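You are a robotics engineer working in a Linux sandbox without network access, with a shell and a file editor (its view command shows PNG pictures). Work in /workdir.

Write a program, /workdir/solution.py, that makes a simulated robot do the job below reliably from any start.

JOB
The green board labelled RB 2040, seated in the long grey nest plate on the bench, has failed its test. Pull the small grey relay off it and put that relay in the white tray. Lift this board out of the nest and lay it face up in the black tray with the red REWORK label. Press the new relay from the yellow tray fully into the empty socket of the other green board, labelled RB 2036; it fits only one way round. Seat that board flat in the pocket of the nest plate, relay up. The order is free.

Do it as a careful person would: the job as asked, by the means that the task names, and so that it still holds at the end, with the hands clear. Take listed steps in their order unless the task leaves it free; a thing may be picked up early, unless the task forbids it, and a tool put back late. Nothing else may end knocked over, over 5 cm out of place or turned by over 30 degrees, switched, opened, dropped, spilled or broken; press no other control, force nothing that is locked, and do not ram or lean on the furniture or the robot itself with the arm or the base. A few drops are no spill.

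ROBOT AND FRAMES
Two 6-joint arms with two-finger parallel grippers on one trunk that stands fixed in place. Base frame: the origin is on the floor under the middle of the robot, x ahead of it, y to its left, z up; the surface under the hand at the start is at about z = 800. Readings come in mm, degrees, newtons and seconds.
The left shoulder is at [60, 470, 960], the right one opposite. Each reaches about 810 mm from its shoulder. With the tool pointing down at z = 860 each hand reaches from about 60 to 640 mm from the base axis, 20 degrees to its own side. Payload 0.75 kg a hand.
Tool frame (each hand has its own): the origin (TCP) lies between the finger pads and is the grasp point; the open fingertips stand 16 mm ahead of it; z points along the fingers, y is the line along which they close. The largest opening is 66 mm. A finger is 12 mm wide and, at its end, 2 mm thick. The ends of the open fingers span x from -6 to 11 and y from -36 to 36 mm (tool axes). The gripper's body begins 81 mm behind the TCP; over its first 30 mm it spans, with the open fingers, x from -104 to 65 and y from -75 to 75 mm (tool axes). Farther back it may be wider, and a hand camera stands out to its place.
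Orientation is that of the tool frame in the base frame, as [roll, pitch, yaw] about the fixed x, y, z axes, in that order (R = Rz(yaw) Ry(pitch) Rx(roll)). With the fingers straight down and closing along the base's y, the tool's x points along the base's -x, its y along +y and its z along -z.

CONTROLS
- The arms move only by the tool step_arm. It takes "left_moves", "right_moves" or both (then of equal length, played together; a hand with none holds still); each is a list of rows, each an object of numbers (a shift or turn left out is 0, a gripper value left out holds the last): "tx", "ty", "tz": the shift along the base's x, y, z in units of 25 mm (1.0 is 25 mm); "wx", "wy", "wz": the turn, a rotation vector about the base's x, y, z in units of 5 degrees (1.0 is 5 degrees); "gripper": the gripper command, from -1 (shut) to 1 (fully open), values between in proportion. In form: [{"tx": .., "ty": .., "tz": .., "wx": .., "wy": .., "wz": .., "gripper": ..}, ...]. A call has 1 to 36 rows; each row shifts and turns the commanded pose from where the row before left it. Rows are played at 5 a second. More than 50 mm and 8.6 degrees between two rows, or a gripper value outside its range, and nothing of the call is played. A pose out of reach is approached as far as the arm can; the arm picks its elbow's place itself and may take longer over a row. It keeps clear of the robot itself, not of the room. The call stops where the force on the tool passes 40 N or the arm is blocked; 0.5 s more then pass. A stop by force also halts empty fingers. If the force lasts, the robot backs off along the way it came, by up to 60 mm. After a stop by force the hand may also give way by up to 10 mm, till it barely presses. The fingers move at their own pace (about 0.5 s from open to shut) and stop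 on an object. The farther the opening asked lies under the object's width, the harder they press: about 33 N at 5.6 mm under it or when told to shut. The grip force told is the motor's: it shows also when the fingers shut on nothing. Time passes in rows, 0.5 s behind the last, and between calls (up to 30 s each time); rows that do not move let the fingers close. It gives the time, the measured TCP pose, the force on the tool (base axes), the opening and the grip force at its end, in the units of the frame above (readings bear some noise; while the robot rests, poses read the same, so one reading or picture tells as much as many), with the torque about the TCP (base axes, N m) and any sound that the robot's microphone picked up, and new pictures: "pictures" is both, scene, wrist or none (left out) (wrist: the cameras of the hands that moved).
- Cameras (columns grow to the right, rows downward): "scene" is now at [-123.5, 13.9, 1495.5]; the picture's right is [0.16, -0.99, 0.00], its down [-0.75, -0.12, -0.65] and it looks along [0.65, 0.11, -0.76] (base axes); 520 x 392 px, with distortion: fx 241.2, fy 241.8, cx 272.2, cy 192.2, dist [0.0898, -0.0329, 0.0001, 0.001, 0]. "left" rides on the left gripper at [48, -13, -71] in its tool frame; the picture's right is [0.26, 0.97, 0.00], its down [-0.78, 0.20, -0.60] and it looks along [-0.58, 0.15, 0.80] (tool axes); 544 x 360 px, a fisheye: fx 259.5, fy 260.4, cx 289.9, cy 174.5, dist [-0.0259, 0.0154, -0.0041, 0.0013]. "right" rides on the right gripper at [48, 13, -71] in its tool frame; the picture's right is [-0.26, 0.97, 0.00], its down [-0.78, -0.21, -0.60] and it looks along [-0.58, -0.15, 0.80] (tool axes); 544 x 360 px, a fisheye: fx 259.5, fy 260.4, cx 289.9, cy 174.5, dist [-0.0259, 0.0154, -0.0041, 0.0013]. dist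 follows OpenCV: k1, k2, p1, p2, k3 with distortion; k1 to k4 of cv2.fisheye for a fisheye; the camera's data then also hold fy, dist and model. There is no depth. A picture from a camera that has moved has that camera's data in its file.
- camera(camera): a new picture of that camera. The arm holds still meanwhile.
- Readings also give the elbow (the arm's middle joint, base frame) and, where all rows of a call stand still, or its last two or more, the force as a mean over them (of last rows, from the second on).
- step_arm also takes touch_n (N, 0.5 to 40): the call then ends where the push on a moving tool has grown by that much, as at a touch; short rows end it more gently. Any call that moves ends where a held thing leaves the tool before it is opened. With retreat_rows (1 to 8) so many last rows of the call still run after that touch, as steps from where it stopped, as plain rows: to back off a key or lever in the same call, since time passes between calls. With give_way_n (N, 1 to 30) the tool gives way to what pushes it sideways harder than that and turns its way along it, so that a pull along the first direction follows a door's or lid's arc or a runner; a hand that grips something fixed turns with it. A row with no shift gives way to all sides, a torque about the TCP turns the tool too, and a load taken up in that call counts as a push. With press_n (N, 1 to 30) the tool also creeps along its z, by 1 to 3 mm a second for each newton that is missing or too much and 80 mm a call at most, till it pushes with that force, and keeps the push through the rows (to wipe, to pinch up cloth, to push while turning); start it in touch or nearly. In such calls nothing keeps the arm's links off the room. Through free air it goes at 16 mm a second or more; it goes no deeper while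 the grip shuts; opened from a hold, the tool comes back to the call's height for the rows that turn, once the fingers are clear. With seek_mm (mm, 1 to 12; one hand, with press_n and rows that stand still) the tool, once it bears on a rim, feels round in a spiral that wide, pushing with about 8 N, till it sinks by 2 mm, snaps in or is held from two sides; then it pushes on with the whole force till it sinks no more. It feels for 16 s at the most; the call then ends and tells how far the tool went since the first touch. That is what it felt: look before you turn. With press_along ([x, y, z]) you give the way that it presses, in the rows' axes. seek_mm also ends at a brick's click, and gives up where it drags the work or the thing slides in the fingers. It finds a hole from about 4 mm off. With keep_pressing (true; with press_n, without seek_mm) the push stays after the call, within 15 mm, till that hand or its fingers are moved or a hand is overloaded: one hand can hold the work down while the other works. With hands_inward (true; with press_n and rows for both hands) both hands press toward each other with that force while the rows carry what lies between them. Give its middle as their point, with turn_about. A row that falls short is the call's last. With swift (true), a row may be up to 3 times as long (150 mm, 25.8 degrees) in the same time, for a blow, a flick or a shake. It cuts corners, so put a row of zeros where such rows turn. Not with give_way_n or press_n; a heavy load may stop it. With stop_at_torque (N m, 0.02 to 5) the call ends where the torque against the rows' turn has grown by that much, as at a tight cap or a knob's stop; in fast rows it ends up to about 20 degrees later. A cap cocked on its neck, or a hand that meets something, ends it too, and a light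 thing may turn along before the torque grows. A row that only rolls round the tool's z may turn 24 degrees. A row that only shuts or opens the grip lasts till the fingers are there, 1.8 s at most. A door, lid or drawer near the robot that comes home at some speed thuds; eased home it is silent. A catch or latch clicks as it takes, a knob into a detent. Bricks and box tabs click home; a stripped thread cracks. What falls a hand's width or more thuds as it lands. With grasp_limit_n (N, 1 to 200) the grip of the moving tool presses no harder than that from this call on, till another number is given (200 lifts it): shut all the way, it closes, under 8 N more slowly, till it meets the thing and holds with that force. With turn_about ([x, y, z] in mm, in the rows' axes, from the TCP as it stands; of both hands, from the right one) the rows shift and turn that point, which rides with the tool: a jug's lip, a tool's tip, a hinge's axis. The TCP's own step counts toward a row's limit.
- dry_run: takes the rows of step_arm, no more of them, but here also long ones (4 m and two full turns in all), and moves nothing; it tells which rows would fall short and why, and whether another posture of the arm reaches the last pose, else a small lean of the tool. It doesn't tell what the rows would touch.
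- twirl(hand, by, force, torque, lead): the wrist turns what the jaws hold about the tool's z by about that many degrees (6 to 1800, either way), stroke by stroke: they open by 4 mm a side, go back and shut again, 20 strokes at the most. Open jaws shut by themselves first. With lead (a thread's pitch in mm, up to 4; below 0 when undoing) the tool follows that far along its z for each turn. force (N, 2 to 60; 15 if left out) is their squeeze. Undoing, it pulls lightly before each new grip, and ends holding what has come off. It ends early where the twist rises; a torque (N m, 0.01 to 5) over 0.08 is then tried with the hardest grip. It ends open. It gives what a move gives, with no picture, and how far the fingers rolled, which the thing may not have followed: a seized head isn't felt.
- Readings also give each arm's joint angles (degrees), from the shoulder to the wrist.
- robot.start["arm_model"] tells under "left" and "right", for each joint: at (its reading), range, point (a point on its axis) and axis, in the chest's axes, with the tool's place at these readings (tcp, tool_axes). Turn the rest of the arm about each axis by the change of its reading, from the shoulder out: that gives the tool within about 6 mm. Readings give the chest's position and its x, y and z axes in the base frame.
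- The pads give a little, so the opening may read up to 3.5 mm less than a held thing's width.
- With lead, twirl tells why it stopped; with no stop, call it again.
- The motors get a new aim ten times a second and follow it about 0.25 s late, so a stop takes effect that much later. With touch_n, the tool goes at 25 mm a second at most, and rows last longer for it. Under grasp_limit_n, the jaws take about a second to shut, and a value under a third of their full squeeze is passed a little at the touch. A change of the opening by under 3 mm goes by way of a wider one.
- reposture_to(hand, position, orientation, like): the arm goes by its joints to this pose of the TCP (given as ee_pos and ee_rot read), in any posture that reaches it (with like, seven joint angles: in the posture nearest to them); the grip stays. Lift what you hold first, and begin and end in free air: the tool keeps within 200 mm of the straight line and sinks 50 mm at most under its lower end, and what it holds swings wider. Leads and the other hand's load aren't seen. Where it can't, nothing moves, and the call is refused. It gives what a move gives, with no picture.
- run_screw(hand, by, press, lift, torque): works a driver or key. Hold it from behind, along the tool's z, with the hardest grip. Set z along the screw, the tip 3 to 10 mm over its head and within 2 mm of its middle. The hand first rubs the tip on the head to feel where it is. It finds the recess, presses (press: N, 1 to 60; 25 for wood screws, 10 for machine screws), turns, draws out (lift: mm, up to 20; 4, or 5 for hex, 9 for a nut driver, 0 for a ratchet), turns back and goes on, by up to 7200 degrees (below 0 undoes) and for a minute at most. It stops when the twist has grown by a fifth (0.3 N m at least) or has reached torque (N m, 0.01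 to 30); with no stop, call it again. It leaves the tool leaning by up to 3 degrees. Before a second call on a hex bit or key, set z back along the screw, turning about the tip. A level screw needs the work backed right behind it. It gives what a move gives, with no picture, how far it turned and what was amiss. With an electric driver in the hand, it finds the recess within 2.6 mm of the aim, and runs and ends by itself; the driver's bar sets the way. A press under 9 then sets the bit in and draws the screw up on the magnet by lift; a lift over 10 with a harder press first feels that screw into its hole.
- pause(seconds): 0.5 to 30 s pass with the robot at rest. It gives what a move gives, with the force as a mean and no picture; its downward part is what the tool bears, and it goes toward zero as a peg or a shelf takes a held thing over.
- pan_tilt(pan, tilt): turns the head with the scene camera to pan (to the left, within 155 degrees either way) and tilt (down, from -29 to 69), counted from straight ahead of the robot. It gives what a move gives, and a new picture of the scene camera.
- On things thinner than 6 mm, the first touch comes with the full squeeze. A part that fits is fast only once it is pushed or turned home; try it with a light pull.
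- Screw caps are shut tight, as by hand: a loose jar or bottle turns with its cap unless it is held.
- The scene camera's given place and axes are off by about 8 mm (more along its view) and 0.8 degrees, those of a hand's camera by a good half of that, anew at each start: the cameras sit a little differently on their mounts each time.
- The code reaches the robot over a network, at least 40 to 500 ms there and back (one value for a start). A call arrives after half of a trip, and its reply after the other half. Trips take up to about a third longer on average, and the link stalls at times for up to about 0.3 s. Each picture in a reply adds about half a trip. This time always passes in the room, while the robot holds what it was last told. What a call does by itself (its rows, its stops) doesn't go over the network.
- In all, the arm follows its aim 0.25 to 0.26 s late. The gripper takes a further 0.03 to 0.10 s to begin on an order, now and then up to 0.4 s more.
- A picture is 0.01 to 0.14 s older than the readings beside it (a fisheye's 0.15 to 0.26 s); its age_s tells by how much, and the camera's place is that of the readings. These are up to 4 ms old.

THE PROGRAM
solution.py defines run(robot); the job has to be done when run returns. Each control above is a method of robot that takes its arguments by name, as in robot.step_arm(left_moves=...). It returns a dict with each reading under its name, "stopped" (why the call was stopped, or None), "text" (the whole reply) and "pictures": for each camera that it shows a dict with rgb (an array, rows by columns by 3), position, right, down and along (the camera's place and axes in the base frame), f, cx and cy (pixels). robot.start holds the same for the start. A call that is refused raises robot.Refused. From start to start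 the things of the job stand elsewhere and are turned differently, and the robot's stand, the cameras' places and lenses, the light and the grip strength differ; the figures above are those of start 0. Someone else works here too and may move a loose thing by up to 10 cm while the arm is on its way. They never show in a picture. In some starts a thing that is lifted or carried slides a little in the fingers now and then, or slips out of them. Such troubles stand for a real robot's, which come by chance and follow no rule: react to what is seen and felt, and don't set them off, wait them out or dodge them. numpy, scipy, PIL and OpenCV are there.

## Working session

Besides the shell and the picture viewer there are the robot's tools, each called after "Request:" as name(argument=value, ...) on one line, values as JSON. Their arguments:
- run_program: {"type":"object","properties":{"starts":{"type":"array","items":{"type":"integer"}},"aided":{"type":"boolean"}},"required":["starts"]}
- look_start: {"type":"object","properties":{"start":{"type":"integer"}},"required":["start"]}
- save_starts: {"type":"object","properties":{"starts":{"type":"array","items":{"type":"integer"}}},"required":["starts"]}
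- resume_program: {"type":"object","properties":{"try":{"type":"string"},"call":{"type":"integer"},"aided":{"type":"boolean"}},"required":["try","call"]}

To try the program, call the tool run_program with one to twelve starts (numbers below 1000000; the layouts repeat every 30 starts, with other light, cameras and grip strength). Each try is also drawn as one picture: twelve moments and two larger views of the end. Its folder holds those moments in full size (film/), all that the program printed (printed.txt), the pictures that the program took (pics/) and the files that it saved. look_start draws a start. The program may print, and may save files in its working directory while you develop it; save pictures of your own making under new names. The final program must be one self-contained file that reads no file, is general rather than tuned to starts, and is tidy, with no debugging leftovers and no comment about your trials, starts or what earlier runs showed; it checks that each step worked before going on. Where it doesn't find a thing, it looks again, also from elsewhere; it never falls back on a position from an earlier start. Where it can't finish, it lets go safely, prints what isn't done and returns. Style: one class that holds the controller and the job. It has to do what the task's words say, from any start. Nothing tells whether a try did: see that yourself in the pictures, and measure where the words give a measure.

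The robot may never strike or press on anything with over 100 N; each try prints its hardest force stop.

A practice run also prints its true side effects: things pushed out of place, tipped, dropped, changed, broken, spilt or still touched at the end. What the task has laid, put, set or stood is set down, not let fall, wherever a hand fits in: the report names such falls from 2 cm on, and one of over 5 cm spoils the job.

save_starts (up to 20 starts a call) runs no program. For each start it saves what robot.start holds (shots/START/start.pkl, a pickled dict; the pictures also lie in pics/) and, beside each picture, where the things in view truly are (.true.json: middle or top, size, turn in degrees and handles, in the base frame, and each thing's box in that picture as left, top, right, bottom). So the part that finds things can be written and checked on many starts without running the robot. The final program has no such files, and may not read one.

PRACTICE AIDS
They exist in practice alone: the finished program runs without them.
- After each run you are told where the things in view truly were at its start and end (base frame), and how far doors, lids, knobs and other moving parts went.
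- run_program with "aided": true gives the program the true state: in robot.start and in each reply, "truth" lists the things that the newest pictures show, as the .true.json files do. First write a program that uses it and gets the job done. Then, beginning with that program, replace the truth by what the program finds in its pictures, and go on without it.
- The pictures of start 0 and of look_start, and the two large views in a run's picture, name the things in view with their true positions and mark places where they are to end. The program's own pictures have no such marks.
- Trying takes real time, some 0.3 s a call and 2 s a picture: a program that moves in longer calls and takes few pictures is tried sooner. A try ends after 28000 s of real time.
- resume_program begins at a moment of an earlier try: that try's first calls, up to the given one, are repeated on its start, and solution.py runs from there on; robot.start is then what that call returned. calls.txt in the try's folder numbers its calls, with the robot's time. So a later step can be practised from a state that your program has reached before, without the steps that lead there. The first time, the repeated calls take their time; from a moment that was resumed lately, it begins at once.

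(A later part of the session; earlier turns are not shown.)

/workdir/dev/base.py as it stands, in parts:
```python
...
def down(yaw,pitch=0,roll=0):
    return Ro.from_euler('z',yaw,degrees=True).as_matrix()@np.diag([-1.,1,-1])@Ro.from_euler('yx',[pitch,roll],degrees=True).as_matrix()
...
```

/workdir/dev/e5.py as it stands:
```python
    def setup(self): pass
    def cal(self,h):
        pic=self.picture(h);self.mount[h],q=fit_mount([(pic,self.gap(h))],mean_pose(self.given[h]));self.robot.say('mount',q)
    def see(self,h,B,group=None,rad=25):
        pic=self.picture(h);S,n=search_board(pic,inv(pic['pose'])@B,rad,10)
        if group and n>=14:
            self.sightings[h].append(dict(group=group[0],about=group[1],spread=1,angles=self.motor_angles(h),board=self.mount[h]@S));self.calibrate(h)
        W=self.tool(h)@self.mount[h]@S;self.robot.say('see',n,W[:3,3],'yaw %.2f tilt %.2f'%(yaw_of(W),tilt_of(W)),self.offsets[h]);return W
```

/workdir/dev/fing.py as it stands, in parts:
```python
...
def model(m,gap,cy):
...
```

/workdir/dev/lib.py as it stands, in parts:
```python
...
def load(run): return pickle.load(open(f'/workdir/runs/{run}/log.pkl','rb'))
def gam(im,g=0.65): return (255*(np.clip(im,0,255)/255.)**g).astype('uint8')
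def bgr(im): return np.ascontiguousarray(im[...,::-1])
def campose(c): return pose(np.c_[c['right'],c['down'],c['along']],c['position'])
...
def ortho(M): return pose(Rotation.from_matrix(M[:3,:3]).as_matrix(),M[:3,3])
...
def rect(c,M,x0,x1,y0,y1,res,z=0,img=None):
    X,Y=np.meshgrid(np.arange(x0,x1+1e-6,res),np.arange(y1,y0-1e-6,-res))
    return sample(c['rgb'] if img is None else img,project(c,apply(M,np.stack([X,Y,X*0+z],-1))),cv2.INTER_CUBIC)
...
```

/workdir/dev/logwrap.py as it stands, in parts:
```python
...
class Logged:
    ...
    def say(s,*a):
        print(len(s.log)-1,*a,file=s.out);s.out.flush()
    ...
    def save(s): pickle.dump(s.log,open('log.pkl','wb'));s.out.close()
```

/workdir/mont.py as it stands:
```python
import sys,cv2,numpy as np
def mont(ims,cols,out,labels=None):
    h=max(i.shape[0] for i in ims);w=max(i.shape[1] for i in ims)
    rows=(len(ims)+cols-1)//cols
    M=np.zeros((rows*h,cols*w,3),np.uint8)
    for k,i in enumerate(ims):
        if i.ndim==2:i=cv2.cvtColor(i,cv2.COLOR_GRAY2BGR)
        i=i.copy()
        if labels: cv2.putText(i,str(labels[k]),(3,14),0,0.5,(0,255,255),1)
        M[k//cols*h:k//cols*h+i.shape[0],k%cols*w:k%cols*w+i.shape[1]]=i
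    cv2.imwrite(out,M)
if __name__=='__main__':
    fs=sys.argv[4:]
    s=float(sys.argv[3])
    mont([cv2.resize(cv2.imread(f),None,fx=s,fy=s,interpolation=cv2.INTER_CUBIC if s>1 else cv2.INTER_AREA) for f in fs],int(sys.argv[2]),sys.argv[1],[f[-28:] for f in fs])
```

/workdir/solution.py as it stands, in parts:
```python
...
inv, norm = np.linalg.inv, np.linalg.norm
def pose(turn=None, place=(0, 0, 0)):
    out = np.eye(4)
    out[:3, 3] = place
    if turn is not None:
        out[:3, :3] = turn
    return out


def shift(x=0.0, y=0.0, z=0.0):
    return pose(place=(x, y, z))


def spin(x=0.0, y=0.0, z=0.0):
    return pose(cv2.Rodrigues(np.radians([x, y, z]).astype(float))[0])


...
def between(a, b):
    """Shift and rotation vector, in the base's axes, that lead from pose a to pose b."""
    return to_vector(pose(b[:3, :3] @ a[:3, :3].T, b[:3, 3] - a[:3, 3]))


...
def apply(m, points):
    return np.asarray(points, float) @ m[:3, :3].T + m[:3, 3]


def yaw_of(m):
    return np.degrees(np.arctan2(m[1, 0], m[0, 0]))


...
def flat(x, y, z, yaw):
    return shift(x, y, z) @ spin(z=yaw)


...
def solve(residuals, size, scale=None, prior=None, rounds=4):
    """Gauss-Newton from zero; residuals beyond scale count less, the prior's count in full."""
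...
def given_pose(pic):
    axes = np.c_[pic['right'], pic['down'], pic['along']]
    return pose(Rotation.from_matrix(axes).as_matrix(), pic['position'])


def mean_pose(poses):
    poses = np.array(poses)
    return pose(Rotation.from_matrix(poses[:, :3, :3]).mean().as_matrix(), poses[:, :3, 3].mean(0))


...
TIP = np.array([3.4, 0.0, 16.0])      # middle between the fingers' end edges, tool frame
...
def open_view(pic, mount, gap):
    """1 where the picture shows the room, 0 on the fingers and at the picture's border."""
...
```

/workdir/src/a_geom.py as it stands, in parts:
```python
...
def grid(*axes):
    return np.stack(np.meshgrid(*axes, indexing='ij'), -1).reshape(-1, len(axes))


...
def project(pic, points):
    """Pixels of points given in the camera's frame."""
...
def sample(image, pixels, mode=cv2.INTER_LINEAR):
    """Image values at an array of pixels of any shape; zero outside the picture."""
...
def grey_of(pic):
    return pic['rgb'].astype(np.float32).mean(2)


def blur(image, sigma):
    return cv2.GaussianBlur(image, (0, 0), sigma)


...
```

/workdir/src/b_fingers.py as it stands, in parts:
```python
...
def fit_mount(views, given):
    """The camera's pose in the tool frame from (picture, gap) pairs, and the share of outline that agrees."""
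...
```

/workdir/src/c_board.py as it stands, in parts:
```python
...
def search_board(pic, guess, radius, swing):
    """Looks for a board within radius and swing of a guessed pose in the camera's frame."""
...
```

```bash
cd /workdir && mkdir -p old && cp src/d_arm.py src/m_ctrl.py old/ && cat > src/d_arm.py <<'EOF'
# ---------------------------------------------------------------- the arms' kinematics
# Joints: waist, shoulder (from upright), elbow (from straight), forearm roll, wrist bend, tool roll.

DOWN = np.diag([-1.0, 1.0, -1.0, 1.0])                   # fingers down, camera on the robot's side
JOINT_LOW = np.array([-150, -40, 26, -125, 12, -166])    # the part of the joints' ranges that is used
JOINT_HIGH = np.array([150, 77, 150, 125, 120, 166])


def arm_chain(model, chest):
    shoulder, elbow, wrist = np.array(model['point'], float)[[1, 3, 5]]
    return dict(shoulder=shoulder + chest, upper=norm(elbow - shoulder), fore=norm(wrist - elbow),
                hand=norm(model['tcp'] - wrist))


def forward(chain, angles):
    """The tool's pose, and the fingertips' shift for one degree of each joint."""
    frame, points, axes = shift(*chain['shoulder']), [], []
    for axis, angle, length in zip((2, 1, 1, 2, 1, 2), angles, (0, chain['upper'], chain['fore'], 0, chain['hand'], 0)):
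        points.append(frame[:3, 3])
        axes.append(frame[:3, axis])
        frame = frame @ spin(*angle * np.eye(3)[axis]) @ shift(z=length)
    return frame, np.radians(np.cross(axes, apply(frame, TIP) - np.array(points))).T


def inverse(chain, tools):
    """Joint angles, elbow up, for one pose of the tool or an array of them."""
    x, y, z = np.moveaxis(tools[..., :3, 3] - chain['hand'] * tools[..., :3, 2] - chain['shoulder'], -1, 0)
    a, b = chain['upper'], chain['fore']
    waist = np.arctan2(y, x)
    elbow = np.arccos(np.clip((x * x + y * y + z * z - a * a - b * b) / (2 * a * b), -1, 1))
    shoulder = np.arctan2(np.hypot(x, y), z) - np.arctan2(b * np.sin(elbow), a + b * np.cos(elbow))
    forearm = Rotation.from_euler('ZY', np.stack([waist, shoulder + elbow], -1)).as_matrix()
    r = np.swapaxes(forearm, -1, -2) @ tools[..., :3, :3]
    return np.degrees(np.stack([waist, shoulder, elbow, np.arctan2(r[..., 1, 2], r[..., 0, 2]),
                                np.arccos(np.clip(r[..., 2, 2], -1, 1)), np.arctan2(r[..., 2, 1], -r[..., 2, 0])], -1))


def spare_angle(angles):
    """How far the tightest joint is from the end of its range."""
    return np.minimum(angles - JOINT_LOW, JOINT_HIGH - angles).min(-1)


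def straight_path(chain, start, goal):
    """Finely spaced joint angles that take the fingertips straight from start to goal; None if there are none.

    A turn about the upright keeps what the hand holds level. It may go either way round, and early or late."""
    ends = inverse(chain, np.array([start, goal]))
    change = goal[:3, :3] @ start[:3, :3].T
    swing = np.degrees(np.arctan2(change[1, 0] - change[0, 1], change[0, 0] + change[1, 1]))
    lean = between(start, spin(z=-swing) @ goal)[3:]
    t = np.linspace(0, 1, 81)[:, None]
    tools = np.tile(np.eye(4), (len(t), 1, 1))
    for yaw in (swing, swing - np.copysign(360, swing)):
        for share in (t, np.clip(4 * t, 0, 1), np.clip(4 * t - 3, 0, 1), np.clip(4 * t - 1.5, 0, 1)):
            turns = (Rotation.from_rotvec(share * [0, 0, yaw], degrees=True)
                     * Rotation.from_rotvec(share * lean, degrees=True))
            tools[:, :3, :3] = turns.as_matrix() @ start[:3, :3]
            tools[:, :3, 3] = (1 - t) * apply(start, TIP) + t * apply(goal, TIP) - tools[:, :3, :3] @ TIP
            path = inverse(chain, tools)
            if (spare_angle(path).min() > min(0, spare_angle(ends[0])) - 1 and path[:, 2].min() > 12
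                    and abs(np.diff(path, axis=0)).max() < 60):
                return path
    return None


def paced(chain, path, step):
    """The path in rows that start and end gently and go at most step millimetres each."""
    ends = [apply(forward(chain, angles)[0], TIP) for angles in path[[0, -1]]]
    turns = abs(np.diff(path, axis=0))
    effort = np.maximum(norm(turns, axis=1) / min(8.0, step / 2), norm(ends[1] - ends[0]) / len(turns) / step)
    effort = np.r_[0, np.cumsum(effort + 1e-9)]
    t = np.linspace(0, 1, max(2, int(np.ceil(1.5 * effort[-1]))) + 1)
    return np.array([np.interp(t * t * (3 - 2 * t) * effort[-1], effort, joint) for joint in path.T]).T


def hand_at(point, yaw=0.0, pitch=0.0, roll=0.0):
    """The tool's pose with its fingertips at point; the camera looks toward yaw, pitch leans the hand away from it."""
    return shift(*point) @ spin(z=yaw) @ spin(x=roll) @ spin(y=pitch) @ DOWN @ shift(*-TIP)


EOF
cat > src/m_ctrl.py <<'EOF'
# ---------------------------------------------------------------- the controller and the job

HANDS = ('left', 'right')
WIDE = 66.0
SAG = np.array([0, 0.11, 0.1, 0, 0, 0])                  # degrees for each mm that a degree lifts the fingertips
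FRICTION = np.array([0.18, 0.1, 0.45, 0.2, 0.3, 0.15])   # degrees by which a moving joint trails its aim
LOAD_FRICTION = np.array([0, 0.12, 0, 0, 0, 0])
GIVE = np.array([0.5, 0.5, 0.5, 1.0, 1.0, 1.0])          # degrees for each N m


class Trouble(Exception):
    """A step did not work."""


class RelayJob:
    """Drives both arms and does the job."""

    def __init__(self, robot):
        self.robot = robot
        self.now = dict(robot.start)
        chest = np.array(self.now['chest position'], float)
        self.chain = {h: arm_chain(self.now['arm_model'][h], chest) for h in HANDS}
        self.read = {h: self.reading(h) for h in HANDS}
        self.command = {h: self.first_command(h) for h in HANDS}
        self.drift = {h: np.zeros((6, 2)) for h in HANDS}
        self.doubt = {h: np.tile(np.diag([0.3, 0.02]), (6, 1, 1)) for h in HANDS}
        self.offsets = {h: np.zeros(6) for h in HANDS}
        self.sightings = {h: [] for h in HANDS}
        self.given = {h: [] for h in HANDS}
        self.mount = {}
        self.setup()

    # ------------------------------------------------------------ where the hands are

    def reading(self, hand):
        turn = Rotation.from_euler('xyz', self.now[hand + '_ee_rot'], degrees=True).as_matrix()
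        return pose(turn, self.now[hand + '_ee_pos'])

    def first_command(self, hand):
        """A hand that points nearly down has sagged a little from a command to point straight down."""
        read = self.read[hand]
        upright = flat(*read[:3, 3] + [0, 0, 5], yaw_of(read) + 180) @ DOWN
        return upright if norm(between(read, upright)[3:]) < 4 else read

    def gap(self, hand):
        return self.now[hand + '_finger_gap']

    def motor_angles(self, hand):
        return inverse(self.chain[hand], self.read[hand])

    def angles(self, hand):
        return self.motor_angles(hand) + self.offsets[hand]

    def tool(self, hand):
        """The tool's true pose, as far as it is known."""
        return forward(self.chain[hand], self.angles(hand))[0]

    def tips(self, hand):
        return apply(self.tool(hand), TIP)

    def calibrate(self, hand):
        """Fits the joints' offsets so that the boards that this hand saw lie flat, low and still."""
        chain, sightings = self.chain[hand], self.sightings[hand]
        groups = np.array([s['group'] for s in sightings])
        spread = np.array([s['spread'] for s in sightings])[:, None] * [0.8, 0.8, 0.8, 0.4, 0.4, 0.15]

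        def misses(change):
            boards = [forward(chain, s['angles'] + self.offsets[hand] + change)[0] @ s['board'] for s in sightings]
            miss = np.array([between(s['about'], b) for s, b in zip(sightings, boards)])
            for group in set(groups):
                miss[groups == group] -= miss[groups == group].mean(0) * [0.95, 0.95, 0, 0, 0, 1]
            miss[:, 2] -= 0.9 * miss[:, 2].mean()
            return (miss / spread).ravel()

        def prior(change):
            return (self.offsets[hand] + change) / [0.8, 0.6, 0.9, 2.5, 1.5, 3.0] / 3

        self.offsets[hand] = self.offsets[hand] + solve(misses, 6, 3.0, prior, 5)

    # ------------------------------------------------------------ moving

    def send(self, hand, commands, opening=None, **options):
        """Plays commanded poses as rows; gives the reason if the robot stopped them."""
        rows, last = [], self.command[hand]
        for command in commands:
            step = between(last, command)
            parts = int(max(norm(step[:3]) / 48, norm(step[3:]) / 8.3)) + 1
            values = np.r_[step[:3] / 25, step[3:] / 5] / parts
            rows += [dict(zip(('tx', 'ty', 'tz', 'wx', 'wy', 'wz'), values.tolist())) for _ in range(parts)]
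            last = command
        if opening is not None:
            rows[0]['gripper'] = float(np.clip(2 * opening / WIDE - 1, -1, 1))
        self.command[hand] = last
        for first in range(0, len(rows), 36):
            self.now = self.robot.step_arm(**{hand + '_moves': rows[first:first + 36]}, **options)
            self.read = {h: self.reading(h) for h in HANDS}
            if self.now['stopped']:
                self.command[hand] = self.read[hand]
                return self.now['stopped']
        return None

    def aim(self, hand, angles, ways=0.0, force=(0, 0, 0)):
        """The command that brings the joints to these angles when they come these ways (-1 to 1) and push so."""
        slopes = forward(self.chain[hand], angles)[1]
        bias, extra = self.drift[hand].T
        friction = FRICTION + LOAD_FRICTION * abs(slopes[2])
        lead = SAG * slopes[2] + bias + np.clip(friction + extra, 0.5 * friction, 1.7 * friction) * ways
        lead = lead + GIVE * np.degrees(slopes.T @ force) / 1000
        return forward(self.chain[hand], angles - self.offsets[hand] + lead)[0]

    def learn(self, hand, miss, ways, travel):
        """A Kalman step on each joint's bias and friction, from how far short of its aim it came to rest."""
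        for joint, doubt in enumerate(self.doubt[hand]):
            doubt += np.diag([0.002 + 0.004 * min(travel, 40), 0.0002 + 0.0002 * min(travel, 40)])
            effect = np.array([1, ways[joint]])
            gain = doubt @ effect / (effect @ doubt @ effect + (0.02 if abs(ways[joint]) > 0.9 else 0.3))
            self.drift[hand][joint] += gain * np.clip(miss[joint], -2, 2)
            doubt -= np.outer(gain, effect @ doubt)

    def follow(self, hand, path, free=True, **options):
        """Follows rows of joint angles, leading each joint by its friction; in free air it learns from the miss."""
        last = np.clip((path[-1] - path[max(0, len(path) - 4)]) / 0.08, -1, 1)
        ways = np.r_[np.clip((path[2:] - path[:-2]) / 0.08, -1, 1), [last]]
        aims = [self.aim(hand, path[0], 0.8 * ways[0])] + [self.aim(hand, *row) for row in zip(path[1:], ways)]
        stopped = self.send(hand, aims + [aims[-1]] * 2 + [self.aim(hand, path[-1], 0.2 * last)], **options)
        if free and not stopped:
            self.learn(hand, path[-1] - self.angles(hand), last, abs(path[-1] - path[0]).max())
        return stopped

    def move(self, hand, goal, step=40.0, **options):
        path = straight_path(self.chain[hand], self.tool(hand), goal)
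        if path is None:
            raise Trouble(f'the {hand} hand cannot reach {np.round(goal[:3, 3])}')
        return self.follow(hand, paced(self.chain[hand], path, step), **options)

    def nudge(self, hand, change):
        """Shifts the fingertips a little by the arm's three big joints; the wrist, which moves in jerks, rests."""
        angles = self.angles(hand)
        turn = np.r_[np.linalg.solve(forward(self.chain[hand], angles)[1][:, :3], change), 0, 0, 0]
        ways = np.clip(turn / 0.12, -1, 1)
        wrist = inverse(self.chain[hand], self.command[hand])[3:]
        count = int(norm(change) / 1.5) + 1
        aims = [self.aim(hand, angles + t * turn, ways) for t in np.r_[np.linspace(0, 1, count + 1), 1, 1, 1]]
        aims = [np.r_[inverse(self.chain[hand], a)[:3], wrist] for a in aims + [self.aim(hand, angles + turn, 0.2 * ways)]]
        if not self.send(hand, [forward(self.chain[hand], a)[0] for a in aims]):
            self.learn(hand, (angles + turn - self.angles(hand)) * [1, 1, 1, 0, 0, 0], ways, 0)

    def set_fingers(self, hand, opening, **options):
        return self.send(hand, [self.command[hand]] * 2, opening, **options)

    # ------------------------------------------------------------ looking

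    def picture(self, hand):
        """A picture of the hand's camera, with the camera's true pose and the part not hidden by the fingers."""
        pic = dict(self.robot.camera(camera=hand)['pictures'][hand])
        camera = given_pose(pic)
        self.given[hand].append(inv(self.reading(hand)) @ camera)
        self.read[hand] = camera @ inv(mean_pose(self.given[hand]))
        if hand in self.mount:
            pic['open'] = open_view(pic, self.mount[hand], self.gap(hand))
            pic['pose'] = self.tool(hand) @ self.mount[hand]
        return pic
EOF
cat > dev/e7r.py <<'EOF'
def run(robot):
    r=Logged(robot);j=RelayJob(r);r.job=j
    try:
        t=r.truth['relay board'];B0=B=flat(*t['centre'][:2],811.6,90)
        def mv(h,G,**k):
            j.move(h,G,**k);r.say('mv',h,between(G@shift(*TIP),j.tool(h)@shift(*TIP)),j.drift[h].T.ravel())
        mv('right',hand_at([330,-300,1000]));h='left'
        mv(h,B@hand_at([30,50,110],-90));j.cal(h)
        for p,y,pt,ro in (([10,0,60],-120,-20,0),([10,0,50],-180,-10,10),([15,0,45],-180,-25,0)):
            mv(h,B@hand_at(p,y,pt,ro));B=j.see(h,B,(1,B0))
        rng=np.random.default_rng(0)
        for i in range(8):
            G=B@hand_at(np.array([18,4,25])+rng.uniform(-5,5,3),180,-20);mv(h,G,step=4)
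            for k in range(4):
                j.nudge(h,apply(G,TIP)-j.tips(h));r.say('   ',j.tips(h)-apply(G,TIP))
            j.picture(h);r.say('   pic',j.tips(h)-apply(G,TIP))
        for lean in (-10,-40):
            mv(h,B@hand_at([30,22,20],-140,lean),opening=0);B=j.see(h,B)
            mv(h,B@hand_at([30,22,-2],-140,lean),step=4,free=False);q=j.angles(h)
            for F in (0,5,10,15,20,25,0):
                s=j.send(h,[j.aim(h,q,0,(0,0,-F))]*4);W=j.see(h,B)
                r.say('F',F,j.now['left_mean force'],j.angles(h)-q,'tip in board',apply(inv(W),j.tips(h)),j.tips(h),r.truth['relay board']['foot_top_z'])
                if s: break
        mv(h,B@hand_at([30,22,60],-140,lean));mv(h,hand_at([330,250,1000]),opening=66)
        h='right';mv(h,hand_at([380,-80,920],30));j.cal(h);B=B0
        for p,y,pt,ro in (([0,0,60],-60,-25,0),([0,0,50],0,-20,-10),([0,0,45],-100,-25,10)):
            mv(h,B@hand_at(p,y,pt,ro));B=j.see(h,B,(1,B0))
        mv('right',hand_at([350,-60,850],0))
        mv('left',hand_at([350,110,900],-90,-50))
        for y in (-90,-45,0,45,90,135,180):
            mv('right',hand_at([350,-60,850],y),opening=11)
            p=j.picture('left');r.log[-1].update(cam=p['pose'],other=j.tool('right'))
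    finally: r.save()
EOF
sed -i "s/'band',/'drift',/" dev/logwrap.py
cat src/[a-m]_*.py dev/e5.py dev/logwrap.py dev/e7r.py > solution.py; python -c "
exec(open('solution.py').read())
o=pickle.load(open('shots/0/start.pkl','rb'));c=arm_chain(o['arm_model']['left'],np.array([0,0,960]));T=hand_at([400,200,830],30,-20,5);q=inverse(c,T);print(q,between(forward(c,q)[0],T));print(paced(c,straight_path(c,T,hand_at([300,300,900],-100)),40))"
```

```text
[-48.1   37.07  87.67  24.41  58.3  -90.73] [ 0.  0.  0. -0. -0.  0.]
[[-48.1   37.07  87.67  24.41  58.3  -90.73]
 [-48.07  36.91  87.89  24.39  58.1  -90.38]
 [-48.01  36.44  88.52  24.36  57.52 -89.36]
 [-47.89  35.69  89.53  24.28  56.61 -87.68]
 [-47.71  34.69  90.84  24.12  55.42 -85.36]
 [-47.46  33.49  92.39  23.85  54.01 -82.4 ]
 [-47.14  32.13  94.11  23.42  52.45 -78.8 ]
 [-46.73  30.66  95.91  22.8   50.83 -74.58]
 [-46.24  29.11  97.74  21.94  49.21 -69.76]
 [-45.66  27.55  99.52  20.81  47.69 -64.39]
 [-45.    25.99 101.21  19.41  46.32 -58.52]
 [-44.28  24.48 102.77  17.75  45.17 -52.21]
 [-43.51  23.03 104.18  15.87  44.27 -45.54]
 [-42.69  21.66 105.44  13.82  43.66 -38.57]
 [-41.85  20.36 106.55  11.65  43.35 -31.38]
 [-41.    19.13 107.51   9.44  43.34 -24.03]
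 [-40.14  17.98 108.32   7.26  43.64 -16.59]
 [-39.31  16.9  109.01   5.18  44.24  -9.1 ]
 [-38.5   15.89 109.58   3.28  45.13  -1.64]
 [-37.74  14.93 110.04   1.62  46.27   5.73]
 [-37.06  14.02 110.42   0.24  47.62  12.95]
 [-36.47  13.16 110.71  -0.82  49.13  19.94]
 [-36.    12.33 110.96  -1.55  50.73  26.65]
 [-35.64  11.53 111.19  -1.97  52.36  33.01]
 [-35.42  10.74 111.41  -2.1   53.94  38.94]
 [-35.32   9.98 111.64  -2.    55.41  44.39]
 [-35.32   9.23 111.89  -1.74  56.73  49.29]
 [-35.4    8.53 112.16  -1.37  57.86  53.59]
 [-35.53   7.88 112.43  -0.97  58.78  57.23]
 [-35.67   7.33 112.68  -0.59  59.49  60.15]
 [-35.79   6.89 112.89  -0.28  60.    62.31]
 [-35.88   6.62 113.02  -0.07  60.3   63.64]
 [-35.91   6.52 113.07  -0.    60.41  64.09]]
```

Request:
run_program(starts=[9], aided=true)

```text
start 9: the program crashed; ended at 134 s after 70 calls; force stops 1, the hardest at 40 N; side effects: board is still touched; picture: runs/009_start9/film.png
truly, at the start (base frame, mm): relay board middle [455.0, 10.0, 816.0], turned 90.0 degrees; plug-in relay middle [451.0, 28.0, 820.0], turned 90.0 degrees; weighing tray middle [275.0, 10.0, 817.0], turned 90.0 degrees; rework tray top [285.0, -210.0, 804.0], turned 90.0 degrees; empty-socket board middle [276.0, 165.0, 806.0], turned 178.0 degrees; grey nest pocket top [455.0, 10.0, 809.0], turned 90.0 degrees; plug-in relay middle [400.0, 265.0, 810.0], turned 90.0 degrees; relay tray middle [385.0, 290.0, 809.0], turned 90.0 degrees; nest plate middle [455.0, -20.0, 812.0], turned 90.0 degrees; rework tray middle [285.0, -210.0, 811.0], turned 90.0 degrees; start button middle [555.0, 497.0, 860.0], slid to -0.0 (shut 0.0, open 4.0)
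truly, at the end (base frame, mm): relay board middle [454.0, 9.0, 816.0], turned 90.0 degrees; plug-in relay middle [450.0, 27.0, 820.0], turned 90.0 degrees; weighing tray middle [275.0, 10.0, 817.0], turned 90.0 degrees; rework tray top [285.0, -210.0, 804.0], turned 90.0 degrees; empty-socket board middle [276.0, 165.0, 806.0], turned 178.0 degrees; grey nest pocket top [455.0, 10.0, 809.0], turned 90.0 degrees; nest plate middle [455.0, -20.0, 812.0], turned 90.0 degrees; plug-in relay middle [400.0, 265.0, 810.0], turned 90.0 degrees; rework tray middle [285.0, -210.0, 811.0], turned 90.0 degrees; relay tray middle [385.0, 290.0, 809.0], turned 90.0 degrees; lid valve lever middle [552.0, -495.0, 896.0], turned to -25.0 degrees (shut -25.0, open 25.0); acrylic lid middle [807.0, 26.0, 932.0], turned to -0.0 degrees (shut 0.0, open 80.0); outer clamp bar middle [824.0, 217.0, 917.0], turned to 0.0 degrees (shut 0.0, open 88.0); tool drawer middle [408.0, -460.0, 617.0], slid to 0.0 (shut 0.0, open 380.0)
truly, parts that move: start button slides from 0 (shut) to 4 (open) mm: -0 at the start, -0 to -0 on the way, -0 at the end; lid valve lever turns from -25 (shut) to 25 (open) degrees: -25 at the start, -25 to -25 on the way, -25 at the end; tool drawer slides from 0 (shut) to 380 (open) mm: 0 at the start, 0 to 0 on the way, 0 at the end; acrylic lid turns from 0 (shut) to 80 (open) degrees: -0 at the start, -0 to -0 on the way, -0 at the end; outer clamp bar turns from 0 (shut) to 88 (open) degrees: 0 at the start, 0 to 0 on the way, 0 at the end; outer toggle clamp turns from 0 (shut) to 58 (open) degrees: -0 at the start, -0 to -0 on the way, -0 at the end
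Traceback (most recent call last):
  File "solution.py", line 617, in run
    mv(h,B@hand_at([30,22,20],-140,lean),opening=0);B=j.see(h,B)
    ~~^^^^^^^^^^^^^^^^^^^^^^^^^^^^^^^^^^^^^^^^^^^^^
  File "solution.py", line 605, in mv
    j.move(h,G,**k);r.say('mv',h,between(G@shift(*TIP),j.tool(h)@shift(*TIP)),j.drift[h].T.ravel())
    ~~~~~~^^^^^^^^^
  File "solution.py", line 536, in move
    raise Trouble(f'the {hand} hand cannot reach {np.round(goal[:3, 3])}')
<run_path>.Trouble: the left hand cannot reach [429.  46. 846.]
```

```bash
cd /workdir && cut -c1-220 runs/009_start9/dbg.txt
```

```text
1 mv right [ 1.21  0.68  2.88  0.6  -0.4  -0.3 ] [ 0.19  0.26  0.22 -0.18  0.11 -0.03 -0.01 -0.02  0.01 -0.01 -0.01  0.  ]
2 mv left [ 0.43  0.08  2.79 -0.1  -0.1  -0.1 ] [-0.02  0.08  0.34 -0.01 -0.29 -0.08  0.    0.   -0.02  0.   -0.02  0.  ]
3 mount 0.9761904761904762
4 mv left [-0.89  0.67 -3.01  0.02  0.22 -0.03] [-0.05  0.05 -0.01  0.14 -0.02 -0.13 -0.    0.01 -0.12  0.02 -0.09 -0.01]
5 see 32 [457.85  11.74 811.78] yaw 89.72 tilt 0.04 [-0.09 -0.   -0.01  0.99 -0.07  0.55]
6 mv left [-0.42 -0.39 -2.14  0.17  0.72  0.04] [-0.09 -0.46  0.71  0.48 -0.69 -0.27 -0.   -0.1  -0.28 -0.09 -0.24 -0.01]
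7 see 34 [457.26  10.66 812.18] yaw 89.68 tilt 0.15 [-0.12  0.01 -0.14  0.8   0.07  0.69]
8 mv left [ 0.23  1.07 -0.01  0.13 -0.09 -0.08] [-0.13 -0.39  0.61  0.38 -0.69 -0.35 -0.01 -0.12 -0.31 -0.08 -0.24 -0.02]
9 see 33 [456.75  10.22 811.71] yaw 90.01 tilt 0.14 [-0.14  0.06 -0.13  0.82  0.02  0.3 ]
10 mv left [-1.52  0.09 -0.88  0.06  0.1  -0.04] [-0.08 -0.33  0.41  0.4  -0.6  -0.35 -0.04 -0.09 -0.21 -0.06 -0.2  -0.02]
11     [0.31 0.66 0.52]
12     [ 0.74 -0.36  2.62]
13     [ 2.37 -0.57 -0.67]
14     [ 1.23 -0.77 -0.58]
15    pic [ 1.32 -0.67 -0.69]
16 mv left [ 0.73 -0.63 -0.96 -0.05 -0.11  0.05] [-0.11 -0.52  0.7   0.38 -0.53 -0.34 -0.03  0.02 -0.12 -0.07 -0.17 -0.02]
17     [-0.65  0.31  0.52]
18     [ 0.89  0.57 -0.97]
19     [ 0.81 -0.2   0.03]
20     [-0.57  1.06 -2.18]
21    pic [-0.57  0.83 -2.3 ]
22 mv left [-0.04  0.1  -2.    0.06  0.19 -0.27] [-0.15 -0.72  0.81  0.46 -0.61 -0.51 -0.05  0.02 -0.13 -0.11 -0.14 -0.11]
23     [0.08 0.47 0.4 ]
24     [0.83 0.7  0.71]
25     [ 1.36 -0.23  1.11]
26     [ 0.53 -0.13  0.11]
27    pic [ 0.58 -0.06  0.1 ]
28 mv left [-0.62  0.29  2.32  0.05  0.    0.18] [-0.14 -0.54  0.74  0.4  -0.68 -0.35 -0.04 -0.   -0.14 -0.09 -0.12 -0.06]
29     [-0.19 -0.31 -0.59]
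30     [ 1.32 -1.01 -0.17]
31     [ 0.49 -0.64 -0.27]
32     [-0.99  0.19 -0.38]
33    pic [-0.82  0.19 -0.96]
34 mv left [-0.39  1.19  2.01  0.26  0.29 -0.08] [-0.18 -0.64  1.08  0.35 -1.1  -0.34 -0.05 -0.04 -0.28 -0.11 -0.26 -0.07]
35     [ 1.42 -1.11  0.43]
36     [-0.04  0.14 -1.28]
37     [-0.96  0.58 -0.49]
38     [ 0.21 -0.36 -0.08]
39    pic [ 0.67 -0.69  0.02]
40 mv left [ 0.44 -0.7   0.06 -0.25 -0.29 -0.1 ] [-0.16 -0.62  0.95  0.36 -0.88 -0.47 -0.05 -0.02 -0.3  -0.11 -0.35 -0.02]
41     [-0.07  0.36 -0.05]
42     [-0.52  0.07  0.45]
43     [-0.2   0.4  -0.15]
44     [-0.   -0.46  0.25]
45    pic [ 0.24 -0.48  0.12]
46 mv left [-0.45 -1.48 -0.84 -0.05 -0.01  0.1 ] [-0.1  -0.66  0.97  0.35 -0.88 -0.36 -0.03 -0.03 -0.3  -0.11 -0.34  0.02]
47     [-0.03 -0.6   1.26]
48     [-0.04  0.35  1.06]
49     [-0.47  0.82 -0.35]
50     [ 0.37 -0.9   1.46]
51    pic [ 0.56 -0.83  1.08]
52 mv left [-0.49  0.56 -0.13  0.15  0.18  0.05] [-0.09 -0.62  0.98  0.34 -0.99 -0.31 -0.02 -0.04 -0.28 -0.11 -0.38  0.  ]
53     [ 0.18 -0.21  0.18]
54     [ 0.16 -0.    0.38]
55     [ 0.16  0.52 -0.52]
56     [-0.33  0.55 -0.12]
57    pic [-0.26  0.41 -0.29]
58 mv left [ 0.06  0.06  0.47 -0.38 -0.2  -0.25] [-0.15 -0.31  0.38  0.48 -0.41 -0.62 -0.02 -0.02 -0.23 -0.1  -0.34  0.03]
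59 see 18 [456.66  10.36 812.  ] yaw 90.13 tilt 0.38 [-0.14  0.06 -0.13  0.82  0.02  0.3 ]
60 mv left [ 0.88 -1.41  3.65 -0.53 -0.55  0.15] [-0.15 -0.31  0.38  0.48 -0.41 -0.62 -0.02 -0.02 -0.23 -0.1  -0.34  0.03]
62 see 11 [456.82   9.85 813.26] yaw 90.05 tilt 2.44 [-0.14  0.06 -0.13  0.82  0.02  0.3 ]
62 F 0 [1.22, -0.76, 0.39] [-0.02 -0.02 -0.04 -0.   -0.03  0.02] tip in board [28.67 21.13  1.88] [435.6   38.51 813.89] [810.0, 823.0]
64 see 10 [456.71   9.7  813.95] yaw 90.01 tilt 4.31 [-0.14  0.06 -0.13  0.82  0.02  0.3 ]
64 F 5 [11.7, -13.06, 11.74] [-0.04 -0.1   0.24  0.04 -0.42  0.  ] tip in board [28.64 21.05  1.53] [435.6   38.33 813.4 ] [809.0, 826.0]
66 see 11 [456.59   9.72 813.77] yaw 89.97 tilt 4.22 [-0.14  0.06 -0.13  0.82  0.02  0.3 ]
66 F 10 [6.04, -5.62, 18.45] [-0.09 -0.14  0.37  0.17 -0.56 -0.09] tip in board [28.66 21.09  1.54] [435.45  38.38 813.17] [809.0, 826.0]
68 see 11 [455.89  10.34 812.46] yaw 89.99 tilt 2.51 [-0.14  0.06 -0.13  0.82  0.02  0.3 ]
68 F 15 [6.45, -6.46, 25.57] [-0.09 -0.17  0.51  0.12 -0.5  -0.05] tip in board [28.64 21.09  1.51] [434.77  38.99 812.68] [809.0, 824.0]
69 STOP stopped in row 3 (left hand): the force on the tool passed its limit at 40 N (the readings are from after the stop); the commanded pose is now the measured one ['_run_code', '<module>', 'run', 'send']
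69 NOTE heard pop
70 see 10 [455.12   9.26 813.23] yaw 89.90 tilt 2.82 [-0.14  0.06 -0.13  0.82  0.02  0.3 ]
70 F 20 [10.53, -10.45, 34.38] [-0.12 -0.29  0.49  0.04 -0.21 -0.05] tip in board [29.77 21.23  1.83] [433.88  39.07 813.81] [810.0, 824.0]
```

```bash
cd /workdir/dev && cat t_board.py; cat t_kin.py | head -20; cat e2.py e3.py
```

```text
from lib import *
A=[]
for s in range(20):
    d=pickle.load(open(f'/workdir/shots/{s}/start.pkl','rb'))
    for h in('left','right'):
        g=ortho(inv(tool(d,h))@campose(d['pictures'][h]));m,q=fit_mount([(d['pictures'][h],66)],g);A.append(np.r_[to_vector(inv(g)@m),q])
A=np.array(A);print(A.mean(0),A.std(0),abs(A).max(0));print(A[:,6])
data={}
for s in (0,3,5,8,9,16):
    L=load(f'005_start{s}');tr={}
    for h in('left','right'):
        V=[o for o in L if o['tag']=='fing' and h in o['pictures']]
        g=ortho(inv(tool(V[0],h))@campose(V[0]['pictures'][h]));t0=time.time()
        m,q=fit_mount([(o['pictures'][h],o[h+'_finger_gap']) for o in V[:2]],g)
        m1,q1=fit_mount([(L[0]['pictures'][h],66)],g)
        print(s,h,to_vector(inv(g)@m),round(q,2),to_vector(m@inv(m1)))
        out=[];cs=[];t0=time.time()
        for o in L:
            for t in o.get('truth') or []: tr[t['name']]=t
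            if o['tag'] in('b1','b2') and h in o['pictures']:
                c=o['pictures'][h];c['open']=open_view(c,m,66);t=tr['relay board' if o['tag']=='b1' else 'empty-socket board']
                B=flat(*t['centre'][:2],811.6 if o['tag']=='b1' else 801.6,t['yaw'])
                S,n=search_board(c,inv(tool(o,h)@m)@B,40,180);cs.append((int(norm(S[:3,3])),n))
                if n>=14: out.append(dict(q=o[h+'_joint angles'],read=tool(o,h),S=m@S,B=B,tag=o['tag'],n=n,F=o[h+'_wrist_force'],cmd=o['cmd'][h]))
        print(cs,round((time.time()-t0)/len(cs),2));data[s,h]=(out,L[0]['arm_model'][h],L[0]['chest position'])
pickle.dump(data,open('kin.pkl','wb'))
from lib import *
data=pickle.load(open('kin.pkl','rb'))
J=[0,1,3,4,5,6]
def frames(am,ch,q):
    M=shift(*ch);F=[]
    for k,j in enumerate(J):
        a=np.array(am['axis'][j]);a/=norm(a);p=np.array(am['point'][j])
        F.append((apply(M,p),M[:3,:3]@a))
        M=M@shift(*p)@spin(*(a*(q[k]-am['at'][j])))@shift(*-p)
    return M@ortho(pose(np.array(am['tool_axes']).T,am['tcp'])),F
def fk(am,ch,q): return frames(am,ch,q)[0]
def jac(am,ch,q):
    M,F=frames(am,ch,q);return np.array([np.r_[np.cross(a,M[:3,3]-p)*np.pi/180,a] for p,a in F]).T
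def grav(am,ch,q):
    M,F=frames(am,ch,q)
    ms=[(1,0.8,(F[1][0]+F[2][0]*2)/3),(2,0.75,(F[2][0]+F[4][0])/2),(4,0.9,M[:3,3]-110*M[:3,2]-10*M[:3,0])]
    return np.array([sum(np.cross(c-p,[0,0,-9.81*m])@a/1000 for l,m,c in ms if l>=k or l==4) for k,(p,a) in enumerate(F)])
if __name__=='__main__':
  for key,(out,am,ch) in data.items():
    out=[o for o in out if o['n']>=17]
def run(robot):
    x=X(robot)
    try:
        b2=np.array(x.thing('empty-socket board')['centre']); b1=np.array(x.thing('relay board')['centre'])
        nr=np.array(x.thing('plug-in relay',lambda t:t['centre'][2]<815)['centre'])
        x.move('left',b2+[-30,0,80],down(0));x.cam('left')
        x.move('left',b2+[-10,0,45],down(0),hold=10);x.cam('left')
        for yaw in (0,45,90,135,-45,-90,-135,-180):
            b2=np.array(x.thing('empty-socket board')['centre'])
            R=down(yaw)
            x.move('left',b2+[0,0,42]+R[:,0]*5,R,hold=2);x.cam('left','b2')
        for yaw in (-180,-90,0,90):
            R=down(yaw,30)
            x.move('left',b2+[0,0,45]+down(yaw)[:,0]*0,R,hold=2);x.cam('left','b2')
        for yaw in (0,-90):
            R=down(yaw,-25)
            x.move('left',b2+[0,0,42]+down(yaw)[:,0]*20,R,hold=2);x.cam('left','b2')
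        x.move('left',b2+[0,0,120],down(0))
        x.move('left',nr+[0,0,100],down(0))
        for yaw,pt in ((0,0),(-45,0),(-90,0),(45,0),(0,-25)):
            x.move('left',nr+[0,0,42],down(yaw,pt),hold=2);x.cam('left','nr')
        x.move('left',[330,130,1000],down(0))
        x.move('right',[300,-150,960],down(90,-50),hold=2);x.cam('right','see');x.cam('scene')
        x.move('left',None,down(-90),hold=2);x.cam('right','see');x.cam('left','see');x.cam('scene')
        x.move('right',[330,-400,1000],down(0))
        x.move('left',[301,156,900],down(0))
        for g in (66,45,30,12,6,0):
            x.move('left',g=g,hold=4);x.cam('left','fing')
    finally: x.save()
def lean(yaw,tx,ty):
    return Ro.from_rotvec([tx,ty,0],degrees=True).as_matrix()@down(yaw)
def run(robot):
    x=X(robot)
    rng=np.random.default_rng(int(robot.start['left_ee_pos'][0]*10))
    try:
        b1=np.array(x.thing('relay board')['centre'])
        x.move('right',[330,-350,1050],down(0))
        for h,sg in(('left',1),('right',-1)):
            x.move(h,[b1[0]-130,b1[1]+sg*100,930],down(0))
            for g in (66,40,20,8):
                x.move(h,g=g,hold=4);x.cam(h,'fing')
            x.move(h,g=66)
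            d=b1[:2]-[60,470*sg];r=np.linalg.norm(d);d=d/r
            for i in range(10):
                t=np.clip(np.degrees(np.arcsin(np.clip((r-570)/200,-1,1))),0,30)+rng.uniform(0,15)
                R=lean(-sg*rng.uniform(-20,110),t*d[1]+rng.uniform(-8,8),-t*d[0]+rng.uniform(-8,8))
                p=b1-R[:,2]*rng.uniform(55,130)+[0,0,25]+np.r_[rng.uniform(-15,15,2),0]
                x.move(h,p,R,hold=2);x.cam(h,'b1')
            if sg>0:
                x.move(h,[330,300,1000],down(0));x.cam(h,'x')
                for i in range(8):
                    b2=np.array(x.thing('empty-socket board')['centre'])
                    R=lean(rng.uniform(-120,60),rng.uniform(-20,20),rng.uniform(-20,20))
                    p=b2-R[:,2]*rng.uniform(45,120)+[0,0,25]+np.r_[rng.uniform(-15,15,2),0]
                    x.move(h,p,R,hold=2);x.cam(h,'b2')
            x.move(h,[330,350*sg,1050],down(0))
        x.cam('scene','scene')
    finally: x.save()
```

```bash
cd /workdir/dev && cat > mkset.py <<'EOF'
from lib import *
out=[]
for s in (0,3,5,8,9,16):
    L=load(f'005_start{s}');tr={}
    for h in HANDS:
        V=[o for o in L if o['tag']=='fing' and h in o['pictures']]
        g=ortho(inv(tool(V[0],h))@campose(V[0]['pictures'][h]))
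        m,q=fit_mount([(o['pictures'][h],o[h+'_finger_gap']) for o in V[:2]],g)
        for o in L:
            for t in o.get('truth') or []: tr[t['name']]=t
            if o['tag'] in('b1','b2') and h in o['pictures']:
                c=o['pictures'][h];c['open']=open_view(c,m,66);t=tr['relay board' if o['tag']=='b1' else 'empty-socket board']
                B=flat(*t['centre'][:2],811.6 if o['tag']=='b1' else 801.6,t['yaw'])
                S,n=search_board(c,inv(tool(o,h)@m)@B,40,180)
                if n>=16: out.append(dict(pic=c,S=S,n=n,tag=o['tag'],run=s))
for run in ('007_start4','009_start9'):
    L=load(run);h='left';t=[t for t in L[0]['truth'] if t['name']=='relay board'][0];B=flat(*t['centre'][:2],811.6,90)
    for o in L[1:]:
        if o['fn']=='step_arm':last=o
        elif h in o['pictures'] and h in o['state']['mount']:
            c=o['pictures'][h];m=o['state']['mount'][h];c['open']=open_view(c,m,last[h+'_finger_gap'])
            S,n=search_board(c,inv(tool(last,h)@m)@B,30,10)
            if n>=16: out.append(dict(pic=c,S=S,n=n,tag='b1',run=run))
pickle.dump(out,open('set.pkl','wb'));print(len(out))
EOF
python mkset.py; cat > t_rel0.py <<'EOF'
from lib import *
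D=[d for d in pickle.load(open('set.pkl','rb')) if d['tag']=='b1' and d['n']>=22]
G=np.c_[grid(np.arange(3,34.),np.arange(-3,12.)),np.full(31*15,14.)]
D=[d for d in D if sample(d['pic']['open'],project(d['pic'],apply(d['S'],G))).min()>0 and norm(apply(d['S'],[18,4,14]))<175]
print(len(D),[(d['run'],inv(d['S'])[:3,3].round().tolist()) for d in D][:40])
E=[d for d in D if d['run']!='007_start4']+[d for d in D if d['run']=='007_start4'][:4]
for z in np.arange(13,15.6,.25):
    A=np.array([blur(rect(d['pic'],d['S'],6,30,0,8,.125,z,grey_of(d['pic'])),1) for d in E]);A=np.array([a-blur(a,12) for a in A]);A/=A.std((1,2),keepdims=True);print(z,A.mean(0).std().round(3))
ims=[bgr(gam(rect(d['pic'],d['S'],-2,38,-7,15,.11,14.2))) for d in D[:22]+D[-6:]]
mont(ims,4,'../view/a.png')
EOF
python t_rel0.py
```

```text
195
76 [(0, [18.0, 58.0, 152.0]), (0, [38.0, 28.0, 157.0]), (0, [31.0, 64.0, 164.0]), (0, [45.0, 32.0, 174.0]), (0, [56.0, 37.0, 165.0]), (0, [20.0, 68.0, 164.0]), (0, [50.0, 58.0, 124.0]), (0, [26.0, 66.0, 161.0]), (0, [-116.0, 28.0, 91.0]), (0, [-106.0, 5.0, 110.0]), (3, [96.0, 42.0, 124.0]), (3, [76.0, 44.0, 162.0]), (3, [-53.0, 100.0, 121.0]), (3, [-9.0, 112.0, 128.0]), (5, [78.0, 95.0, 118.0]), (5, [-40.0, 99.0, 128.0]), (8, [47.0, 86.0, 114.0]), (8, [60.0, 78.0, 163.0]), (8, [22.0, 97.0, 143.0]), (8, [93.0, 95.0, 128.0]), (8, [48.0, 99.0, 129.0]), (8, [67.0, 94.0, 138.0]), (9, [14.0, 85.0, 167.0]), (9, [118.0, 41.0, 138.0]), (9, [86.0, 81.0, 125.0]), (9, [90.0, 33.0, 138.0]), (9, [49.0, 91.0, 150.0]), (9, [-62.0, 80.0, 133.0]), (16, [6.0, 122.0, 136.0]), (16, [8.0, 116.0, 146.0]), (16, [105.0, 71.0, 104.0]), (16, [106.0, 54.0, 129.0]), (16, [85.0, 76.0, 126.0]), (16, [34.0, 81.0, 165.0]), (16, [72.0, 77.0, 162.0]), (16, [109.0, 57.0, 106.0]), ('007_start4', [-5.0, 57.0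, 135.0]), ('007_start4', [34.0, 27.0, 140.0]), ('007_start4', [84.0, 11.0, 112.0]), ('007_start4', [55.0, 12.0, 110.0])]
13.0 0.826
13.25 0.883
13.5 0.931
13.75 0.957
14.0 0.957
14.25 0.929
14.5 0.881
14.75 0.821
15.0 0.76
15.25 0.703
15.5 0.652
```

View /workdir/view/a.png

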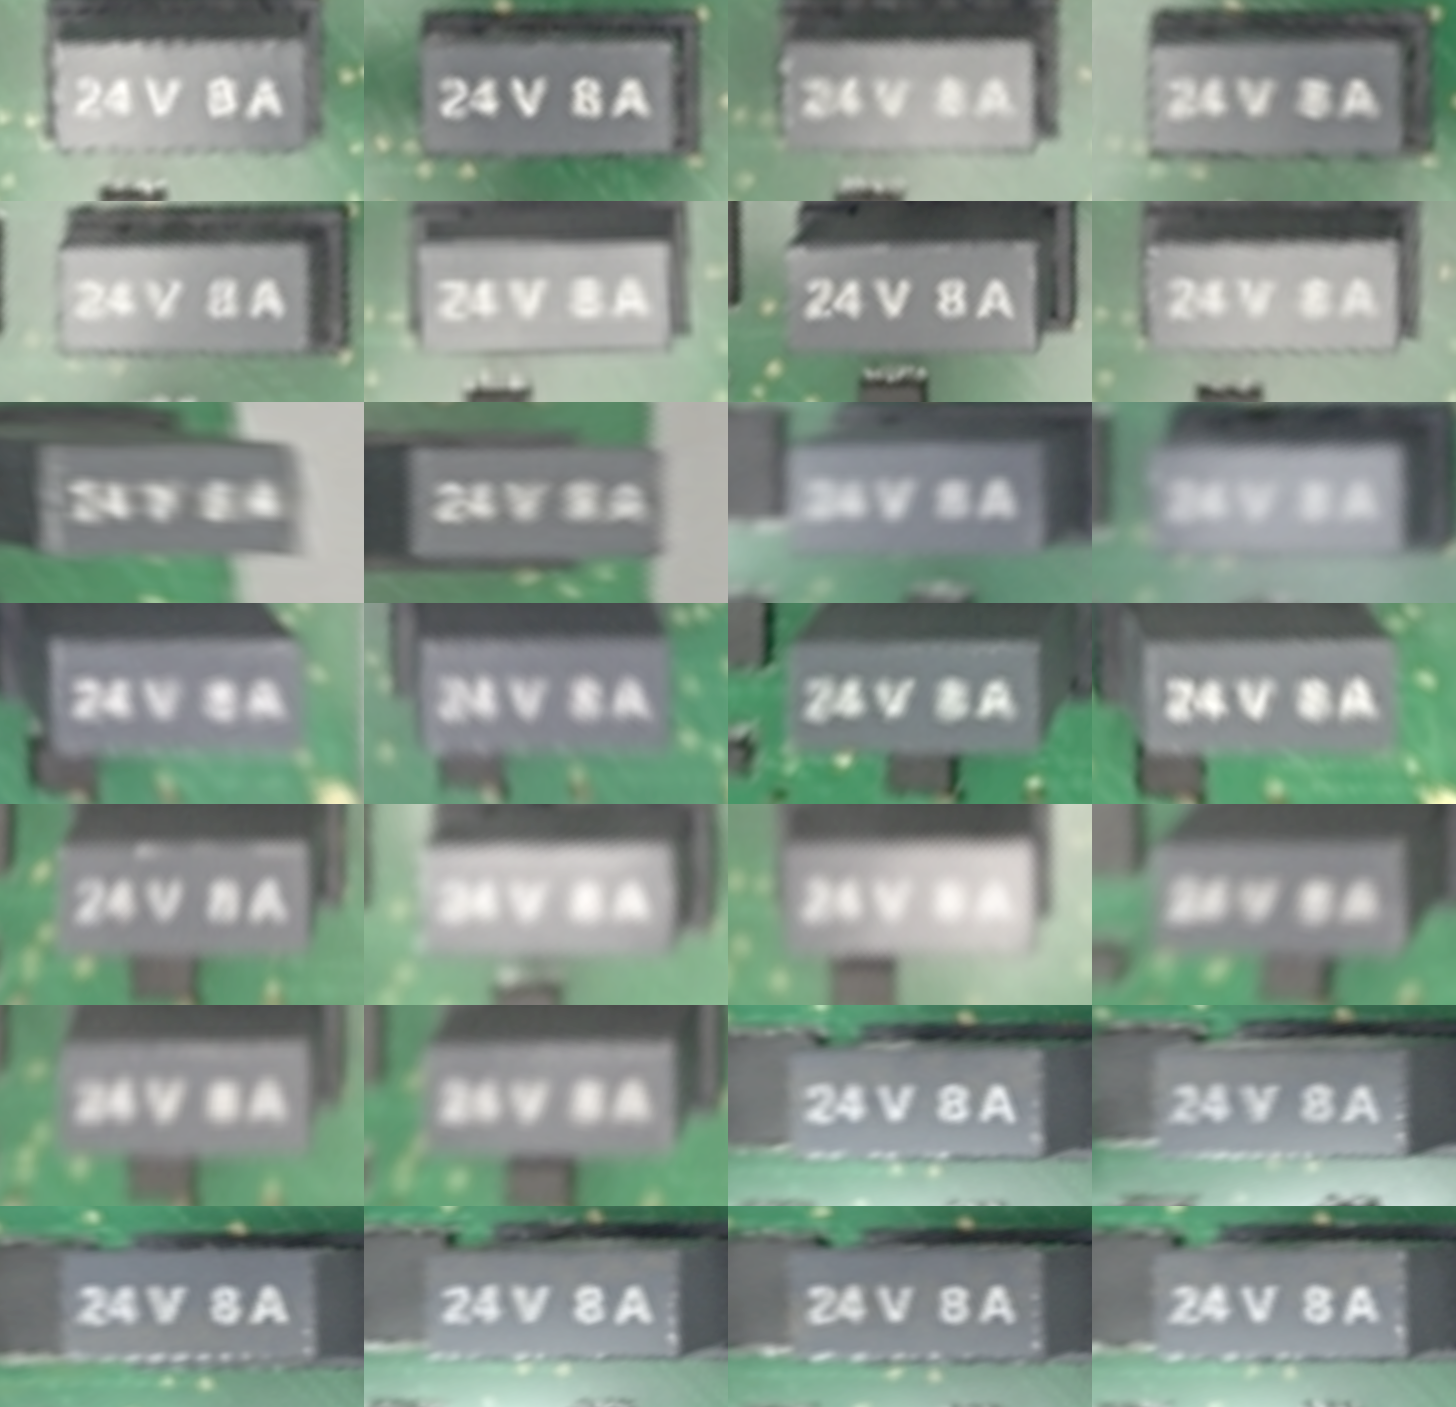

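```bash
cd /workdir/dev && cat > t_rel1.py <<'EOF'
from lib import *
D=[d for d in pickle.load(open('set.pkl','rb')) if d['tag']=='b1' and d['n']>=22]
G=np.c_[grid(np.arange(3,34.),np.arange(-3,12.)),np.full(31*15,14.)]
D=[d for d in D if sample(d['pic']['open'],project(d['pic'],apply(d['S'],G))).min()>0 and norm(apply(d['S'],[18,4,14]))<125]
print(len(D))
A=np.mean([rect(d['pic'],d['S']@shift(18,4,13.88),-16,16,-8,8,.025,0,grey_of(d['pic'])) for d in D],0);np.save('top.npy',A)
im=cv2.cvtColor(cv2.normalize(A,None,0,255,cv2.NORM_MINMAX).astype('uint8'),cv2.COLOR_GRAY2BGR)
for x in range(-16,17,2):
    cv2.putText(im,str(x),((x+16)*40,15),0,.5,(0,255,255))
    for y in range(-8,9,2): cv2.circle(im,((x+16)*40,(8-y)*40),2,(0,0,255),-1)
cv2.imwrite('../view/a.png',im)
EOF
python t_rel1.py
```

```text
37
```

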